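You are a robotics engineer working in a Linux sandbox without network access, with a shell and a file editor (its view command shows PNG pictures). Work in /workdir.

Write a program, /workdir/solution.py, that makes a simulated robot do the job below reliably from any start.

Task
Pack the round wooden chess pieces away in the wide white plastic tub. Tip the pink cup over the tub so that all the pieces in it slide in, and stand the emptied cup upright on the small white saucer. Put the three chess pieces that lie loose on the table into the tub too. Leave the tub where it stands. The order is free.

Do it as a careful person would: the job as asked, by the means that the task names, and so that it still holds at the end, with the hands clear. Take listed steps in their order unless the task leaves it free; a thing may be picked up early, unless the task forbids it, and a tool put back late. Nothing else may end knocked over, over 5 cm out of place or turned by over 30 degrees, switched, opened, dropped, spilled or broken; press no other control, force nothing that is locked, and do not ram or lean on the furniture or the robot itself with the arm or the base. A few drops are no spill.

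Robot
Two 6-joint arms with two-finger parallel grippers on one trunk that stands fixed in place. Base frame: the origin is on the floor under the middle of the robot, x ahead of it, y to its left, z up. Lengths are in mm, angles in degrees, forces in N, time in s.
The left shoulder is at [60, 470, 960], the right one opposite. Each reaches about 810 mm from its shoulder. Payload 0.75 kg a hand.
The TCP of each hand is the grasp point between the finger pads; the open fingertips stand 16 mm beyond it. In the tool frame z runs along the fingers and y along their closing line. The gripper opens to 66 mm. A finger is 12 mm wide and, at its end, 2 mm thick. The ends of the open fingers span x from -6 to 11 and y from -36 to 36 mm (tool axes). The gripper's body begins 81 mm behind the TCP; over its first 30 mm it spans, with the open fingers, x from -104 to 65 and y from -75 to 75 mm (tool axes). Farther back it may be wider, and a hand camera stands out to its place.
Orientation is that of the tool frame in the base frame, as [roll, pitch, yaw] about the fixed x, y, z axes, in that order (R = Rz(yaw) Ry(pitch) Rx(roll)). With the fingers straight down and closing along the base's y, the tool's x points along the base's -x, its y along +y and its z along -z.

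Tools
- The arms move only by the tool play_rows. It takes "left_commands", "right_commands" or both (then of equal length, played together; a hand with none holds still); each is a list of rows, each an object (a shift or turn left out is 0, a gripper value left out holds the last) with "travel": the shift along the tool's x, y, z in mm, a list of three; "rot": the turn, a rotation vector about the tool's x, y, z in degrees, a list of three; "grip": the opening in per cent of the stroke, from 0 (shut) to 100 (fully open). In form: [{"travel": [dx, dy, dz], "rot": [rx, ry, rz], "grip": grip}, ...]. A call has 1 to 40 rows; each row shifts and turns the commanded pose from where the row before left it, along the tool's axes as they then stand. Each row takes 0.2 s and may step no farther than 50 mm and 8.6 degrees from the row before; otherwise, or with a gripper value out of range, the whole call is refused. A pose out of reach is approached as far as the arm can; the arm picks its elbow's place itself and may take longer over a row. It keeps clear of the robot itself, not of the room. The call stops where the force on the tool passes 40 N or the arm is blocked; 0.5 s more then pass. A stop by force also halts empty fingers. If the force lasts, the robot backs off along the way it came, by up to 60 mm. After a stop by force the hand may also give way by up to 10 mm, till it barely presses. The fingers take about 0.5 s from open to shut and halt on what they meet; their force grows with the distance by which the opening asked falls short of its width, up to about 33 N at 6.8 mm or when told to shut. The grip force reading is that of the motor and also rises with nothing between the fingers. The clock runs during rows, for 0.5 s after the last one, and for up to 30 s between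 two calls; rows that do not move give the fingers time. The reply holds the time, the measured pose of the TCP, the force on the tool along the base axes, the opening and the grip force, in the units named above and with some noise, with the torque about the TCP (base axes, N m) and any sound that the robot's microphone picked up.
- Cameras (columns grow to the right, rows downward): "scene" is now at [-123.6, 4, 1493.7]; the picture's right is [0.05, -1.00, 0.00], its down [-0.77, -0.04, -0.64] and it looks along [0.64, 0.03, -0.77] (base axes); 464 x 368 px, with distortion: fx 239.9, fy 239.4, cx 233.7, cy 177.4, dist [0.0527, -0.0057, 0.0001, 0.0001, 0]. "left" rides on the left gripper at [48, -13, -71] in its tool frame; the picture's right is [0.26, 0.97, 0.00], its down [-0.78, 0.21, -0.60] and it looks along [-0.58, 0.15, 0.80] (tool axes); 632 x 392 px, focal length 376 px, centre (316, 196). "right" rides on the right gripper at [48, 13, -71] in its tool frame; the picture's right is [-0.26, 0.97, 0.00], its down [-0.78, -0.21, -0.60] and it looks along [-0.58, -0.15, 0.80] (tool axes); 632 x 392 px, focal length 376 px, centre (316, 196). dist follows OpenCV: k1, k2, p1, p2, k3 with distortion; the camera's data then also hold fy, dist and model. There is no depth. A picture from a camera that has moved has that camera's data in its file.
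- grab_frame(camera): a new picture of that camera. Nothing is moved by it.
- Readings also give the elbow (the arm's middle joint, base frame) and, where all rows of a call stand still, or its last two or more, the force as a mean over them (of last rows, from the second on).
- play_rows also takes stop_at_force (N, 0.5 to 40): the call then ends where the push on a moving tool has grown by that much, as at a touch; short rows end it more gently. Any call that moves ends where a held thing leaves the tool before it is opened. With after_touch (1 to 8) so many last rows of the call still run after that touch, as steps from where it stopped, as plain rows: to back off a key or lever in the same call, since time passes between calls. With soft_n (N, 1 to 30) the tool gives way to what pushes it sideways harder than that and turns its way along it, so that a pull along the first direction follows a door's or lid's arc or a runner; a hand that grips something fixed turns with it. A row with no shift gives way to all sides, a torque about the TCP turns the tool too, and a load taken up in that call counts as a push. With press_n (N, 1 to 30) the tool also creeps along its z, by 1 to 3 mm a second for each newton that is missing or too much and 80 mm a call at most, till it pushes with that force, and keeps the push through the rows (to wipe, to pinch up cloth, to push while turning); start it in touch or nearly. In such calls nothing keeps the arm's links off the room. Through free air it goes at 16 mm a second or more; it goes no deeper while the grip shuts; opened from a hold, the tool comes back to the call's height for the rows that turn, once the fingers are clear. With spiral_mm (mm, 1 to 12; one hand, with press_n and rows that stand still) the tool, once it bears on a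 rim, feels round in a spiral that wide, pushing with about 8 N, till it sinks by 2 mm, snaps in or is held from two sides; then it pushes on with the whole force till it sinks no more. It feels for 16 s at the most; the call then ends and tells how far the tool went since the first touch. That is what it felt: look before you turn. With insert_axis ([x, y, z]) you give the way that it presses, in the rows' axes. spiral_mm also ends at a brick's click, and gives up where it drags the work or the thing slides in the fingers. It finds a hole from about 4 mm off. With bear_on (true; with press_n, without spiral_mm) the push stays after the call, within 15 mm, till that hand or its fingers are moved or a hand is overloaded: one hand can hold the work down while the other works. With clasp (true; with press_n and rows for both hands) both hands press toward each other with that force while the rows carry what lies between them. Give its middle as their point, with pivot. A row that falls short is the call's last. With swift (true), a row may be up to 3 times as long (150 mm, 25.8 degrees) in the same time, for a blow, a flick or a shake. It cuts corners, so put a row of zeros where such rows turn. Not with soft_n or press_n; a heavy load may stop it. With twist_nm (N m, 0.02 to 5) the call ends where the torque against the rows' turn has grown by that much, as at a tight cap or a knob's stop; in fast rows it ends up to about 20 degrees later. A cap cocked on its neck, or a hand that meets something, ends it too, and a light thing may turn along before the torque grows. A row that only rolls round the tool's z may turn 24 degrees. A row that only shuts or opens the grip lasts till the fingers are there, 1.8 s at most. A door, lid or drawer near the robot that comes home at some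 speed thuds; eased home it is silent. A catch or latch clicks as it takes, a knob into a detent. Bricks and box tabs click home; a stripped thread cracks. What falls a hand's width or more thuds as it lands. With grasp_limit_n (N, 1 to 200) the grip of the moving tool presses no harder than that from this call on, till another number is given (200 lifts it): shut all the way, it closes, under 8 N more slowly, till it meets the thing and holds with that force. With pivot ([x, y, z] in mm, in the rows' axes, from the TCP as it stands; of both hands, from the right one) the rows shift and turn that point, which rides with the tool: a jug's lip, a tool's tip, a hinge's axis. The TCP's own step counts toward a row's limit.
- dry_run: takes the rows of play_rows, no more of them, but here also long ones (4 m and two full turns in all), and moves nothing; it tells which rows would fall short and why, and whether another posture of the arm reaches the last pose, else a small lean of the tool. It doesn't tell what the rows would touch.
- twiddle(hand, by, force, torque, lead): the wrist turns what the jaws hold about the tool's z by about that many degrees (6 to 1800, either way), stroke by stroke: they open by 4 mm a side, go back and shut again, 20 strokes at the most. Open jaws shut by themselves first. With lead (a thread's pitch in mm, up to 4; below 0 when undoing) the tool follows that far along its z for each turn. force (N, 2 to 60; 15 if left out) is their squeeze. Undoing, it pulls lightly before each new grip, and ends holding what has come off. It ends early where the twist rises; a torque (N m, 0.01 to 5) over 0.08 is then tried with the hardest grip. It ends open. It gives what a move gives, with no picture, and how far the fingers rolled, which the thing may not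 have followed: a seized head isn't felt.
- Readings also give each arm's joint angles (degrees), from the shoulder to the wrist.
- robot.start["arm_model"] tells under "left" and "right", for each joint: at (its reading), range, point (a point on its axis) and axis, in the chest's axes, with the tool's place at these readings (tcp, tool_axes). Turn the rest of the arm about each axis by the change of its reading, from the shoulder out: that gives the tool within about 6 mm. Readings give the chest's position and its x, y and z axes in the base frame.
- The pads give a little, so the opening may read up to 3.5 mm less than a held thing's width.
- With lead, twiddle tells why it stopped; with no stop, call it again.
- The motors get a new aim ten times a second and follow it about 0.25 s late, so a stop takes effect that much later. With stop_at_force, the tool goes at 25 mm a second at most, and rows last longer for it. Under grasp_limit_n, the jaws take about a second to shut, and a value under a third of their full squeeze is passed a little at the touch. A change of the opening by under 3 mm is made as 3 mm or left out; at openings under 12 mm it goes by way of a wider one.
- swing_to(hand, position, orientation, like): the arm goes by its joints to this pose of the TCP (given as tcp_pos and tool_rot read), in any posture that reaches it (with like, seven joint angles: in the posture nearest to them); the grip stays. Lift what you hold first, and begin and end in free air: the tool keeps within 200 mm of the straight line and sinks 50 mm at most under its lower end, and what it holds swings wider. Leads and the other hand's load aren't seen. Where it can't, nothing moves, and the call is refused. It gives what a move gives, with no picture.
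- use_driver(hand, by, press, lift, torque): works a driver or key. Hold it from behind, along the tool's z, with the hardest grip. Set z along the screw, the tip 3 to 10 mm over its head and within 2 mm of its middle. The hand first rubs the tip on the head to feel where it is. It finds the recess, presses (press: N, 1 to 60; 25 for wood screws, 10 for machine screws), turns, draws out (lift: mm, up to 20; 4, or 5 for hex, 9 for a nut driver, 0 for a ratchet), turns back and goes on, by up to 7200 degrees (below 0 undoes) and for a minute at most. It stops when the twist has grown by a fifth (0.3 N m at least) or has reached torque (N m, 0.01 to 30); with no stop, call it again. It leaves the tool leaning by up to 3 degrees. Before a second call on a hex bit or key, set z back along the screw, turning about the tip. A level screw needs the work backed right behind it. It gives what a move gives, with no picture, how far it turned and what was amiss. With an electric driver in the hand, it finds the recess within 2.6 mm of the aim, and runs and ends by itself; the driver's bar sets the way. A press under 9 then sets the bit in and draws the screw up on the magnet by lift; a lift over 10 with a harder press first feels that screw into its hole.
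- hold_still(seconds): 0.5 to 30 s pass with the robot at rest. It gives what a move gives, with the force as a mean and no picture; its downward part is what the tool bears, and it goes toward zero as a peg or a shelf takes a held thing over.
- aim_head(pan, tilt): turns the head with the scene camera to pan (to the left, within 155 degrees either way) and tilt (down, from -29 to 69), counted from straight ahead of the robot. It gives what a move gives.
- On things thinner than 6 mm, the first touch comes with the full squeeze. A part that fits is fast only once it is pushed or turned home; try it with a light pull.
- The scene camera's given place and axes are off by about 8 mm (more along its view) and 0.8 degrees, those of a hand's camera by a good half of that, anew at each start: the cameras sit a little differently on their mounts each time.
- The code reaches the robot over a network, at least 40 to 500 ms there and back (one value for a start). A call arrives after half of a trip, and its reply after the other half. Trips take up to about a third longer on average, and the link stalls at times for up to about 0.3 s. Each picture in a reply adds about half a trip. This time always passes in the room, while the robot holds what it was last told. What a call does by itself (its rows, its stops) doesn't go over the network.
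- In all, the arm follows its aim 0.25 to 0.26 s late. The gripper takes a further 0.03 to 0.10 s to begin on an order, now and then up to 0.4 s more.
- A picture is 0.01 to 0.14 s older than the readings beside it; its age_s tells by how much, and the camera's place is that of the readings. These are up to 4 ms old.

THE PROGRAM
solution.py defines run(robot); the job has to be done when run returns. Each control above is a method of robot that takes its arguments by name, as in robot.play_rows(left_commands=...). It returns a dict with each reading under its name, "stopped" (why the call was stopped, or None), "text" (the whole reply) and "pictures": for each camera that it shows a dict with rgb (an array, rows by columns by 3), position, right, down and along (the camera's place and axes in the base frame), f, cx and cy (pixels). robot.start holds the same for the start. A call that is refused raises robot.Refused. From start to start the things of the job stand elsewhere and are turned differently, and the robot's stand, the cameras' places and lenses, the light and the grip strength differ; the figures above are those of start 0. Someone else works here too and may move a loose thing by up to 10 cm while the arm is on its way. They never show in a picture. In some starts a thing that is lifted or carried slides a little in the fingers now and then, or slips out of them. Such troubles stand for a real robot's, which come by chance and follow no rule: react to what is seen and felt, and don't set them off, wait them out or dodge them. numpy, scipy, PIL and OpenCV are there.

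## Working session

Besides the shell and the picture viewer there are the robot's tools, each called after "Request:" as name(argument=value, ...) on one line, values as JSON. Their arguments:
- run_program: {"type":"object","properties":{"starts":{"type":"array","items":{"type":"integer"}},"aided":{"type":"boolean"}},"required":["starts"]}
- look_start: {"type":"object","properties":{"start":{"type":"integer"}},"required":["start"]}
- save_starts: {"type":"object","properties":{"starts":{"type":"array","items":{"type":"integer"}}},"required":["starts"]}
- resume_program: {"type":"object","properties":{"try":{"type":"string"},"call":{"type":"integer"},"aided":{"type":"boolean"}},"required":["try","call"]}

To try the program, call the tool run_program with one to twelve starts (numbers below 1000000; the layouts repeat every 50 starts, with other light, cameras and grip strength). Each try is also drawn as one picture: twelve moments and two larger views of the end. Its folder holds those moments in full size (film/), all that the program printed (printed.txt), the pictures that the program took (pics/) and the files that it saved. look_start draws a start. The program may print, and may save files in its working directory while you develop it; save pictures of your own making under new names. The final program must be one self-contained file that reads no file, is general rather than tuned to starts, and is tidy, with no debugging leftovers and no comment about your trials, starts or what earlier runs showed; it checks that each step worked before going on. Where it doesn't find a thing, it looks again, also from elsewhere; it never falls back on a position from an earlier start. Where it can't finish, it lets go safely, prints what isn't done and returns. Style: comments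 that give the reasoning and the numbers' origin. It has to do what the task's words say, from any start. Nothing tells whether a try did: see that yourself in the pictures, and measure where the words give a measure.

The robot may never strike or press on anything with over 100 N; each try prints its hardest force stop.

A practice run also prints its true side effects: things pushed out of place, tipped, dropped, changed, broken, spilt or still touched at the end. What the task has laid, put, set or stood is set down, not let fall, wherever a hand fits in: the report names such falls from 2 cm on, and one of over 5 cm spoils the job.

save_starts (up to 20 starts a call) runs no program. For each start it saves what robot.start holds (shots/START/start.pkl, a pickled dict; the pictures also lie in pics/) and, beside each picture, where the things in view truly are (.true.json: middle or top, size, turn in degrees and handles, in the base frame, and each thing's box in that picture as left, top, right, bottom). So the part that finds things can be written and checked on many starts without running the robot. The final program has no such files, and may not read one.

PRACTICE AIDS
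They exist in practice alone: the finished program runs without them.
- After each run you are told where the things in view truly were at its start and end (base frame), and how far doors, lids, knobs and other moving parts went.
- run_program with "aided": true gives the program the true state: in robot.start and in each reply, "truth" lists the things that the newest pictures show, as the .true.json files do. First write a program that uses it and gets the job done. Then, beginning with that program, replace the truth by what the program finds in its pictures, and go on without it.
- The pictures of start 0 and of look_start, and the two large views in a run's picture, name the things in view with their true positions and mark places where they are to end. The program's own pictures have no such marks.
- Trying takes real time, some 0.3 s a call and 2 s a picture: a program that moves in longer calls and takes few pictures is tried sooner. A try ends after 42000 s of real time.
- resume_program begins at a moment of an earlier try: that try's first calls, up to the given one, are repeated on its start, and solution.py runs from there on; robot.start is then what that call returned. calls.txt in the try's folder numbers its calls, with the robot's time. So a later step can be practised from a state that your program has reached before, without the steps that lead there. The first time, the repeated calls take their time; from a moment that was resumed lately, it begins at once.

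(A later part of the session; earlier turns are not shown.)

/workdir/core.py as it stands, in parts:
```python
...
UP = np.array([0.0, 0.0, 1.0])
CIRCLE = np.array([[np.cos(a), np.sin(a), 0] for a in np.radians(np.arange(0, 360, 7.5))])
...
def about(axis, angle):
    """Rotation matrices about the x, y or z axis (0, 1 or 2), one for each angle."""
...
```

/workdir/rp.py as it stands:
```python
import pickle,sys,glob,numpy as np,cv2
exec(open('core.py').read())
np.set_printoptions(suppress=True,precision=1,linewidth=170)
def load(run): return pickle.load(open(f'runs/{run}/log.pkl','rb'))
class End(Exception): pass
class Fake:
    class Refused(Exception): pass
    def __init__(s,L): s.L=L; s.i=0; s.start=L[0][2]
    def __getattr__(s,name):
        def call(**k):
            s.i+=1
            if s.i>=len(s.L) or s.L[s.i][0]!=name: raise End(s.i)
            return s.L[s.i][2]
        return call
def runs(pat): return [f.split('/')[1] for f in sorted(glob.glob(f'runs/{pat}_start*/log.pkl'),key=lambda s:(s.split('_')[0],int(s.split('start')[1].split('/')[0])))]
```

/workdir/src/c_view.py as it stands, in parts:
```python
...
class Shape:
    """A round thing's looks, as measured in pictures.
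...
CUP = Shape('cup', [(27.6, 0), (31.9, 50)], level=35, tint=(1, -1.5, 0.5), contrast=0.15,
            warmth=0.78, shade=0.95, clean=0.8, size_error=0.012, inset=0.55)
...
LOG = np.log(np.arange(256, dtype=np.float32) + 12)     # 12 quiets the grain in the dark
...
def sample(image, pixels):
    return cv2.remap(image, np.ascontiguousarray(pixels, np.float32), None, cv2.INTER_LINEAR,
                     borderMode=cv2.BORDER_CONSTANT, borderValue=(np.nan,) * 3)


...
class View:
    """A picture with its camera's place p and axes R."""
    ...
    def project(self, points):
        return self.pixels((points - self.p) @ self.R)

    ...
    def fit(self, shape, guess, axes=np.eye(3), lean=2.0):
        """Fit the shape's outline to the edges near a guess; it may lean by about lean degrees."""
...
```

Request:
run_program(starts=[0,12,71], aided=true)

```text
start 0: the program ran to its end; ended at 88 s after 12 calls; force stops 1, the hardest at 40 N; side effects: none; picture: runs/011_start0/film.png
truly, at the start (base frame, mm): plastic cup middle [400.0, 200.0, 755.0], turned 90.0 degrees; coconut basin middle [498.0, -2.0, 760.0], turned -107.0 degrees; red adviser chess piece middle [400.0, 200.0, 755.0], turned 90.0 degrees; red elephant chess piece middle [400.0, 200.0, 741.0], turned 90.0 degrees; dipping dish middle [243.0, 213.0, 741.0], turned 34.0 degrees; black general chess piece middle [573.0, -273.0, 737.0], turned 49.0 degrees; black elephant chess piece middle [364.0, -176.0, 737.0], turned -63.0 degrees; red horse chess piece middle [330.0, -42.0, 737.0], turned -158.0 degrees; folding table middle [450.0, 0.0, 365.0], turned 90.0 degrees
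truly, at the end (base frame, mm): plastic cup middle [400.0, 200.0, 755.0], turned 90.0 degrees; coconut basin middle [498.0, -2.0, 760.0], turned -107.0 degrees; red adviser chess piece middle [400.0, 200.0, 755.0], turned 90.0 degrees; red elephant chess piece middle [400.0, 200.0, 741.0], turned 90.0 degrees; dipping dish middle [243.0, 213.0, 741.0], turned 34.0 degrees; black general chess piece middle [573.0, -273.0, 737.0], turned 49.0 degrees; black elephant chess piece middle [364.0, -176.0, 737.0], turned -63.0 degrees; red horse chess piece middle [330.0, -42.0, 737.0], turned -158.0 degrees; folding table middle [450.0, 0.0, 365.0], turned 90.0 degrees; detergent tablet middle [670.0, 40.0, 743.0], turned 90.0 degrees; detergent tablet middle [670.0, 0.0, 743.0], turned 90.0 degrees; detergent tablet middle [670.0, -40.0, 743.0], turned 90.0 degrees; detergent tablet tray middle [670.0, 0.0, 737.0], turned 90.0 degrees
0 0.0 [333.9, 118.3, 1046.7] [330.3, -127.9, 1047.1] [-179.5, -0.3, -179.9] None []
far 1.5 [333.4, 118.8, 1069.8] [465.0, -126.4, 1050.2] [-180.0, 0.1, -180.0] None [('right hand out of reach, approached as far as the arm can', 'row 4 (row 4: the arm is stretched; short by 45.0 mm and 0.0 degrees)')]
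zero 2.5 [333.4, 118.7, 1069.9] [465.0, -126.4, 1050.5] [-180.0, 0.1, -180.0] None []
back100 3.7 [333.4, 118.6, 1069.9] [369.9, -126.9, 1035.6] [-178.7, -1.1, -179.9] None []
back150 4.9 [333.4, 118.6, 1069.9] [217.9, -216.6, 1046.6] [-179.2, -0.3, -180.0] None []
down 7.0 [335.1, 131.2, 1058.1] [219.5, -218.4, 768.0] [179.6, 0.6, -179.9] None [('right hand out of reach, approached as far as the arm can', "row 8 (row 8: the arm would meet the robot's body; short by 9.0 mm and 0.0 degrees)")]
zero 8.0 [335.1, 131.5, 1058.1] [219.4, -218.5, 767.6] [179.6, 0.6, -179.9] None []
up100 9.0 [335.1, 131.6, 1058.2] [213.7, -223.5, 855.2] [-178.9, -0.4, -179.9] None []
clash 11.7 [336.6, 20.4, 1021.9] [214.3, 10.1, 931.6] [-178.7, -0.3, 179.4] stopped in row 10 (left hand): the force on the tool passed its limit at 40 N (the readings are from after the stop) (hand on the other arm); the commanded pose is now the measured one [('left hand out of reach, approached as far as the arm can', 'row 10 (row 10: the arm is stretched; short by 15.0 mm and 0.0 degrees)'), ('stopped in row 10 (left hand)', 'the force on the tool passed its limit at 40 N (the readings are from after the stop) (hand on the other arm); the commanded pose is now the measured one')]
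zero 12.6 [336.3, 20.7, 1013.9] [212.5, 5.1, 922.0] [-177.7, -0.6, -179.2] None []

start 12: the program ran to its end; ended at 88 s after 12 calls; force stops 0; side effects: none; picture: runs/011_start12/film.png
truly, at the start (base frame, mm): plastic cup middle [500.0, -300.0, 755.0], turned -90.0 degrees; coconut basin middle [370.0, -100.0, 760.0], turned -90.0 degrees; red adviser chess piece middle [500.0, -300.0, 755.0], turned -90.0 degrees; dipping dish middle [703.0, -293.0, 741.0], turned -126.0 degrees; black general chess piece middle [416.0, 106.0, 737.0], turned 142.0 degrees; black elephant chess piece middle [502.0, 78.0, 737.0], turned -75.0 degrees; red horse chess piece middle [569.0, 27.0, 737.0], turned 163.0 degrees; detergent tablet middle [230.0, -140.0, 743.0], turned -90.0 degrees; detergent tablet middle [230.0, -100.0, 743.0], turned -90.0 degrees; detergent tablet tray middle [230.0, -100.0, 737.0], turned -90.0 degrees; detergent tablet middle [230.0, -60.0, 743.0], turned -90.0 degrees
truly, at the end (base frame, mm): plastic cup middle [500.0, -300.0, 755.0], turned -90.0 degrees; coconut basin middle [370.0, -100.0, 760.0], turned -90.0 degrees; red adviser chess piece middle [500.0, -300.0, 755.0], turned -90.0 degrees; dipping dish middle [703.0, -293.0, 741.0], turned -126.0 degrees; black general chess piece middle [416.0, 106.0, 737.0], turned 142.0 degrees; black elephant chess piece middle [502.0, 78.0, 737.0], turned -75.0 degrees; red horse chess piece middle [569.0, 27.0, 737.0], turned 163.0 degrees; detergent tablet middle [230.0, -100.0, 743.0], turned -90.0 degrees; detergent tablet middle [230.0, -60.0, 743.0], turned -90.0 degrees; detergent tablet middle [230.0, -140.0, 743.0], turned -90.0 degrees; detergent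 tablet tray middle [230.0, -100.0, 737.0], turned -90.0 degrees; folding table middle [450.0, -100.0, 365.0], turned -90.0 degrees
0 0.0 [282.8, 66.5, 1089.6] [312.8, -166.6, 1074.5] [-179.5, -0.3, -179.9] None []
far 1.6 [281.7, 67.7, 1112.8] [476.4, -165.1, 1075.7] [-179.8, -0.1, 179.9] None [('right hand out of reach, approached as far as the arm can', 'row 4 (row 4: the arm is stretched; short by 17.0 mm and 0.0 degrees)')]
zero 2.5 [281.8, 67.6, 1113.0] [476.4, -165.2, 1075.4] [-179.8, -0.2, 179.9] None []
back100 3.9 [282.0, 67.6, 1113.1] [380.9, -164.6, 1062.6] [-178.7, -1.3, -179.9] None []
back150 5.1 [282.1, 67.6, 1113.2] [227.4, -254.8, 1071.2] [-179.2, -0.5, -180.0] None []
down 7.8 [283.5, 83.0, 1100.4] [225.9, -257.2, 766.8] [179.9, 0.2, -180.0] None [('right hand out of reach, approached as far as the arm can', "row 10 (row 10: the arm would meet the robot's body; short by 13.0 mm and 0.0 degrees)")]
zero 8.8 [283.5, 83.1, 1100.5] [225.8, -257.3, 766.7] [179.9, 0.2, -180.0] None []
up100 9.8 [283.5, 83.2, 1100.7] [221.6, -262.7, 854.8] [-178.9, -0.7, -180.0] None []
clash 11.5 [282.4, 12.0, 1087.6] [224.3, -83.1, 921.1] [-179.8, 0.1, -179.9] None [('left hand out of reach, approached as far as the arm can', 'row 6 (row 6: the arm is stretched; short by 13.0 mm and 0.0 degrees)')]
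zero 12.5 [282.4, 11.8, 1087.8] [224.5, -82.0, 921.7] [-179.8, 0.1, -179.9] None []

start 71: the program ran to its end; ended at 88 s after 12 calls; force stops 1, the hardest at 40 N; side effects: none; picture: runs/011_start71/film.png
truly, at the start (base frame, mm): plastic cup middle [450.0, 250.0, 755.0], turned 90.0 degrees; coconut basin middle [563.0, 39.0, 760.0], turned 88.0 degrees; red adviser chess piece middle [450.0, 250.0, 755.0], turned 90.0 degrees; dipping dish middle [252.0, 141.0, 741.0], turned 50.0 degrees; black general chess piece middle [521.0, -231.0, 737.0], turned -13.0 degrees; black elephant chess piece middle [324.0, -127.0, 737.0], turned 119.0 degrees; red horse chess piece middle [253.0, 38.0, 737.0], turned -62.0 degrees; folding table middle [500.0, 50.0, 365.0], turned 90.0 degrees
truly, at the end (base frame, mm): plastic cup middle [450.0, 250.0, 755.0], turned 90.0 degrees; coconut basin middle [563.0, 39.0, 760.0], turned 88.0 degrees; red adviser chess piece middle [450.0, 250.0, 755.0], turned 90.0 degrees; dipping dish middle [252.0, 141.0, 741.0], turned 50.0 degrees; black general chess piece middle [521.0, -231.0, 737.0], turned -13.0 degrees; black elephant chess piece middle [324.0, -127.0, 737.0], turned 119.0 degrees; red horse chess piece middle [253.0, 38.0, 737.0], turned -62.0 degrees; folding table middle [500.0, 50.0, 365.0], turned 90.0 degrees
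0 0.0 [330.8, 126.7, 1046.6] [341.6, -92.2, 1045.8] [-179.4, -0.4, -179.9] None []
far 1.3 [330.4, 127.5, 1060.2] [433.0, -91.3, 1049.0] [-179.8, -0.2, -180.0] None [('right hand out of reach, approached as far as the arm can', 'row 3 (row 3: the arm is stretched; short by 43.0 mm and 0.0 degrees)')]
zero 2.2 [330.5, 127.4, 1060.6] [433.4, -91.2, 1049.1] [-179.8, -0.2, -180.0] None []
back100 3.6 [330.5, 127.3, 1060.7] [337.9, -90.8, 1036.6] [-178.5, -1.1, -179.9] None []
back150 4.7 [330.5, 127.2, 1060.9] [185.7, -178.0, 1044.1] [-179.0, -0.4, 180.0] None []
down 6.4 [332.1, 135.8, 1053.2] [185.1, -181.2, 853.9] [179.6, 0.2, 179.9] None [('right hand out of reach, approached as far as the arm can', "row 6 (row 6: the arm would meet the robot's body; short by 39.0 mm and 0.0 degrees)")]
zero 7.4 [332.4, 136.3, 1053.4] [184.7, -181.2, 853.0] [179.6, 0.2, 179.9] None []
up100 8.3 [332.4, 136.3, 1053.2] [183.0, -186.2, 938.3] [-178.7, -0.5, 179.9] None []
clash 10.6 [348.7, 53.5, 1034.3] [194.7, 15.1, 1008.1] [-177.7, 0.2, 169.3] stopped in row 8 (left hand): the force on the tool passed its limit at 40 N (the readings are from after the stop) (hand on the other arm); the commanded pose is now the measured one [('stopped in row 8 (left hand)', 'the force on the tool passed its limit at 40 N (the readings are from after the stop) (hand on the other arm); the commanded pose is now the measured one')]
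zero 11.5 [348.3, 53.5, 1034.0] [194.5, 14.6, 1007.8] [-177.7, 0.2, 169.4] None []
```

```bash
cd /workdir && sed -i 's/v.k2,v.hidden,p,R,cup/v.k2,v.hidden.copy(),p,R,cup/g' ev8.py && python3 ev8.py && cat > ev9.py <<'EOF'
exec(open('rp.py').read())
D=pickle.load(open('cups.pkl','rb'))
def mk(d):
    v=View.__new__(View); v.rgb,v.p,v.R,v.f,v.centre,v.k1,v.k2,v.hidden=d[3:11]; v.log=cv2.LUT(v.rgb,LOG); v.tints={}; return v
RIM=Shape('rim',[(31.7,50)],50,(1,-1.5,.5),.15,1,1,.6,.01)
np.set_printoptions(precision=2)
for d in D:
    v=mk(d); p,R,cup=d[11:]
    if d[0]=='held':
        v.hidden=v.hidden*0
        r=v.fit(RIM,p+20*UP)
        pts=r.place+np.vstack([k*31.7*CIRCLE for k in np.sqrt(np.linspace(.01,.8,20))])
        c=sample(v.log,v.project(pts)[None])[0]; g=c[:,1]-c[:,2]
        print(d[1][4:],d[2],'G-B pct',np.nanpercentile(g,[50,90,95,97,99]))
    else:
        out=''
        for ax in [np.eye(3)]+[about(2,h)@about(1,20) for h in range(0,360,90)]:
            r=v.fit(CUP,np.array(cup['centre'])+10*UP,ax,lean=15)
            out+=' | '+(r and '%.1f g%.2f'%(np.degrees(np.arccos(r.lean[2,2])),r.good) or '-')
        print('   stood',d[1],'true',cup['tilt'],out)
EOF
python3 ev9.py | awk '/stood/ || NR%2==0'
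```

```text
56
start1 22 G-B pct [-0.13  0.23  0.29  0.3   0.35]
start1 33 G-B pct [-0.14 -0.02  0.01  0.01  0.02]
   stood 009_start1 true 1  | 1.1 g0.96 | 51.1 g0.65 | 0.7 g0.96 | 1.1 g0.95 | 1.1 g0.93
start3 22 G-B pct [-0.19  0.21  0.33  0.37  0.38]
start3 31 G-B pct [-0.23 -0.1  -0.08 -0.07 -0.06]
   stood 009_start3 true 8  | 9.8 g1.00 | 10.2 g0.93 | 7.6 g0.51 | 9.9 g1.00 | 8.2 g0.43
start4 21 G-B pct [-0.19  0.13  0.21  0.28  0.32]
start4 32 G-B pct [-0.23 -0.08 -0.06 -0.05 -0.04]
   stood 009_start4 true 17  | 17.2 g0.98 | 11.6 g0.99 | 17.3 g0.99 | 15.5 g0.99 | 44.4 g0.68
start5 22 G-B pct [-0.28  0.08  0.23  0.26  0.27]
start7 24 G-B pct [-0.18  0.27  0.33  0.36  0.37]
start7 35 G-B pct [-0.21 -0.1  -0.08 -0.06 -0.05]
   stood 009_start7 true 1  | 1.7 g0.98 | 1.8 g0.98 | 1.7 g0.98 | 1.7 g0.98 | 1.8 g0.98
start8 20 G-B pct [-0.23  0.13  0.24  0.27  0.3 ]
start8 29 G-B pct [-0.26 -0.15 -0.12 -0.12 -0.1 ]
   stood 009_start8 true 5  | 6.2 g0.99 | 37.5 g0.64 | 6.2 g0.98 | 6.2 g1.00 | 17.1 g0.64
start10 23 G-B pct [-0.2   0.26  0.34  0.36  0.37]
start10 34 G-B pct [-0.24 -0.13 -0.11 -0.1  -0.09]
   stood 009_start10 true 2  | 2.0 g0.94 | 2.1 g0.94 | 35.0 g0.71 | 2.0 g0.96 | 2.1 g0.94
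start11 25 G-B pct [-0.17  0.11  0.27  0.31  0.33]
start11 34 G-B pct [-0.2  -0.05 -0.03 -0.03 -0.02]
   stood 009_start11 true 0  | 0.9 g0.96 | 21.8 g0.66 | 18.8 g0.69 | 1.0 g0.97 | 0.9 g0.96
start12 22 G-B pct [-0.23  0.18  0.3   0.32  0.33]
start12 33 G-B pct [-0.27 -0.14 -0.11 -0.11 -0.1 ]
   stood 009_start12 true 21  | 22.4 g1.00 | 22.4 g0.98 | 18.3 g0.98 | 51.5 g0.46 | 22.4 g0.98
start13 18 G-B pct [-0.18  0.27  0.35  0.4   0.42]
start13 27 G-B pct [-0.21 -0.15 -0.14 -0.13 -0.13]
   stood 009_start13 true 1  | 4.3 g0.80 | 17.2 g0.76 | 51.0 g0.67 | 17.5 g0.56 | 4.6 g0.81
start15 23 G-B pct [-0.21  0.08  0.2   0.24  0.28]
start15 34 G-B pct [-0.26 -0.07 -0.06 -0.05 -0.05]
   stood 009_start15 true 3  | 2.8 g0.96 | 2.8 g0.96 | 2.7 g0.97 | 12.0 g0.52 | 2.8 g0.96
start16 22 G-B pct [-0.12  0.2   0.36  0.38  0.4 ]
start16 31 G-B pct [-0.17 -0.01 -0.    0.    0.01]
   stood 009_start16 true 3  | 3.0 g0.97 | 3.0 g0.99 | 45.6 g0.71 | 3.0 g1.00 | 3.1 g0.99
```

```bash
cd /workdir && sh build.sh && wc -l src/*.py && cat build.sh debug_tail.py && cat src/a_geometry.py src/b_arm.py
```

```text
   73 src/a_geometry.py
  115 src/b_arm.py
  218 src/c_view.py
  251 src/d_world.py
  188 src/e_plan.py
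  209 src/f_job.py
 1054 total
cat src/*.py > core.py; cat core.py debug_tail.py > solution.py; python3 -c "import solution"


import pickle, time, traceback
np.set_printoptions(suppress=True, precision=1, linewidth=170)
class Tracer:
    def __init__(s, robot):
        s.r = robot; s.start = robot.start; s.Refused = robot.Refused; s.log = [('start', None, robot.start)]
    def __getattr__(s, name):
        def call(**k):
            o = getattr(s.r, name)(**k); s.log.append((name, k, o)); return o
        return call
_run = run
def run(robot):
    t = Tracer(robot)
    try: _run(t)
    except Exception: print(traceback.format_exc()[-900:])
    finally: pickle.dump(t.log, open('log.pkl', 'wb'))
"""Pack the chess pieces into the tub and stand the emptied cup on the saucer.

The motors' readings miss the hand's true pose by some degrees, mostly because each joint has a
fixed offset. So every picture feeds one least-squares fit of these offsets, the cameras' mounts
and the things' places, and all moves are planned for the true arm. The loose pieces go first,
which clears the table for the cup. The cup is taken across its sides with the hand camera on
top: half a roll of the wrist then tips it, and the camera looks into it all the while.

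Lengths are in mm and angles in degrees, in the robot's base frame unless said otherwise.
"""
import cv2
import numpy as np

# ---------------------------------------------------------------------------------- geometry

UP = np.array([0.0, 0.0, 1.0])
CIRCLE = np.array([[np.cos(a), np.sin(a), 0] for a in np.radians(np.arange(0, 360, 7.5))])


def norm(v):
    return np.linalg.norm(v, axis=-1)


def unit(v):
    return v / norm(v)[..., None]


def turn(vector):
    """The rotation matrix of a rotation vector."""
    return cv2.Rodrigues(np.radians(np.array(vector, float)))[0]


def turn_vector(R):
    return np.degrees(cv2.Rodrigues(R)[0].ravel())


def about(axis, angle):
    """Rotation matrices about the x, y or z axis (0, 1 or 2), one for each angle."""
    angle = np.radians(angle)
    i, j = (axis + 1) % 3, (axis + 2) % 3
    R = np.zeros(np.shape(angle) + (3, 3))
    R[..., axis, axis] = 1
    R[..., i, i] = R[..., j, j] = np.cos(angle)
    R[..., j, i] = np.sin(angle)
    R[..., i, j] = -R[..., j, i]
    return R


def aim(heading, tilt, roll=0):
    """Tool axes with the fingers tilted from straight down toward the heading.

    The closing line is level at roll 0, with the hand camera on the side away from the heading.
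    """
    return about(2, heading) @ about(1, 180 - np.asarray(tilt)) @ about(2, roll)


def cross_matrix(v):
    return np.array([[0, -v[2], v[1]], [v[2], 0, -v[0]], [-v[1], v[0], 0]])


def wrap(angle):
    return (angle + 180) % 360 - 180


def grid(*values):
    """All combinations of the values, as one flat array for each."""
    return [a.ravel() for a in np.meshgrid(*values, indexing='ij')]


def box(xs, ys, zs):
    return np.stack(grid(xs, ys, zs), -1).astype(float)


# --------------------------------------------------------------------------------------- arm

# The links as arm_model gives them, with the arm standing straight up at zero readings.
UPPER_ARM = np.array([59.5, 0, 300])
FOREARM = 300.0
HAND = 199.8
JOINT_AXES = (2, 1, 1, 2, 1, 2)

# The hand in tool axes, from the gripper's data and its pictures. A finger's y counts outward
# from its pad; it is slim at the tip and widens toward the rail that carries it.
FINGER = np.array([[7.4, 0, 16.4], [-2.6, 0, 16], [7.4, 2, 16], [-2.6, 2, 16],
                   [22, 0, -50], [-19, 0, -50], [22, 26, -50], [-19, 26, -50]])
RAIL = box((-20, 20), np.linspace(-75, 75, 7), (-68, -111))
CAMERA = box((40, 66), (-30, 0, 30), (-58, -105))
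BRACKET = box((-104, -62), (-22, 22), (-92, -135))
WRIST = box((-33, 33), (-33, 33), (-111, -170, -230))
OPEN = 66.0

# A joint stops short of its aim by its friction, and the arm's weight pulls the shoulder and the
# elbow past it: the mean gap between commanded and read joint angles after a move.
FRICTION = np.array([0.1, 0.95, 0.4, 0.2, 0.25, 0.2])
SAG = np.array([0, 0.35, 0.1, 0, 0, 0])


def fingers(width):
    return [(FINGER + [0, width / 2, 0]) * [1, side, 1] for side in (-1, 1)]


class Arm:
    """One arm's kinematics and state. Its joint angles all count right-handed."""

    def __init__(self, name, start):
        model = start['arm_model'][name]
        self.name = name
        self.used = [i for i, axis in enumerate(model['axis']) if norm(axis) > 0.5]
        self.sign = np.where(np.equal(JOINT_AXES, 2), np.sign(model['axis'][0][2]), 1)
        self.limits = np.sort(np.array(model['range'])[self.used] * self.sign[:, None]).T
        self.shoulder = np.add(start['chest position'], model['point'][1])
        self.side = np.sign(self.shoulder[1])
        self.offset = np.zeros(6)       # true joint angles less the read ones
        self.take_reading(start)
        self.command = self.read
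        self.queue = []                 # commanded joint angles and grip, row by row
        p, R = self.pose(self.read)
        position, axes = given_pose(start['pictures'][name])
        self.mount = R.T @ (position - p), R.T @ axes

    def take_reading(self, reply):
        roll, pitch, yaw = reply[self.name + '_tool_rot']
        R = about(2, yaw) @ about(1, pitch) @ about(0, roll)
        q = np.array(reply[self.name + '_joint angles'])[self.used] * self.sign
        self.read = self.refine(q, reply[self.name + '_tcp_pos'], R)
        self.width = reply[self.name + '_gripper_width']

    @property
    def joints(self):
        """The true joint angles now."""
        return self.read + self.offset

    def chain(self, q):
        """Each joint's axis, and the elbow, wrist, TCP and tool axes, for any number of q."""
        frames = [about(2, q[..., 0])]
        for i in range(1, 6):
            frames.append(frames[-1] @ about(JOINT_AXES[i], q[..., i]))
        elbow = self.shoulder + frames[1] @ UPPER_ARM
        wrist = elbow + FOREARM * frames[2][..., 2]
        axes = [frame[..., axis] for frame, axis in zip(frames, JOINT_AXES)]
        return axes, elbow, wrist, wrist + HAND * axes[5], frames[5]

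    def pose(self, q):
        return self.chain(q)[3:]

    def twists(self, q):
        """The tool's pose and, per degree of each joint, the TCP's shift and the tool's turn."""
        axes, elbow, wrist, p, R = self.chain(q)
        pivots = np.array([self.shoulder, self.shoulder, elbow, wrist, wrist, wrist])
        spin = np.radians(axes)
        return p, R, np.cross(spin, p - pivots).T, spin.T

    def refine(self, q, p, R):
        """Joint angles beside q that give this pose; poses are read more finely than angles."""
        at, axes, shift, spin = self.twists(q)
        J = np.vstack([shift, 100 * spin])
        miss = np.r_[p - at, 100 * np.radians(turn_vector(R @ axes.T))]
        return q + np.linalg.solve(J.T @ J + 0.05 * np.eye(6), J.T @ miss)

    def solve(self, p, R, near):
        """Joint angles for tool poses, elbow up, the wrist as in near; NaN if out of reach."""
        wrist = p - HAND * R[..., 2] - self.shoulder
        waist = np.degrees(np.arctan2(wrist[..., 1], wrist[..., 0]))
        upper, span = norm(UPPER_ARM), norm(wrist)
        span = np.where((span > 120) & (span < upper + FOREARM - 6), span, np.nan)
        line = np.arctan2(norm(wrist[..., :2]), wrist[..., 2])
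        up = np.arccos((upper**2 + span**2 - FOREARM**2) / (2 * upper * span))
        down = np.arccos((FOREARM**2 + span**2 - upper**2) / (2 * FOREARM * span))
        shoulder = np.degrees(line - up - np.arctan2(UPPER_ARM[0], UPPER_ARM[2]))
        forearm = np.degrees(line + down)
        M = np.swapaxes(about(2, waist) @ about(1, forearm), -1, -2) @ R
        q = np.stack([waist, shoulder, forearm - shoulder,
                      np.degrees(np.arctan2(M[..., 1, 2], M[..., 0, 2])),
                      np.degrees(np.arccos(np.clip(M[..., 2, 2], -1, 1))),
                      np.degrees(np.arctan2(M[..., 2, 1], -M[..., 2, 0]))], -1)
        flipped = wrap(q * [1, 1, 1, 1, -1, 1] + [0, 0, 0, 180, 0, 180])
        nearer = norm((flipped - near)[..., 3:5]) < norm((q - near)[..., 3:5])
        return np.where(nearer[..., None], flipped, q)

    def parts(self, q):
        """Corner points of the arm's convex parts: two fingers, the hand's body, two links."""
        _, elbow, wrist, p, R = self.chain(q)
        cube = box(*[(-28, 28)] * 3)
        body = np.vstack([RAIL, CAMERA, BRACKET, WRIST])
        return ([part @ R.T + p for part in fingers(self.width) + [body]]
                + [np.vstack([cube + end, cube + elbow]) for end in (wrist, self.shoulder)])
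```

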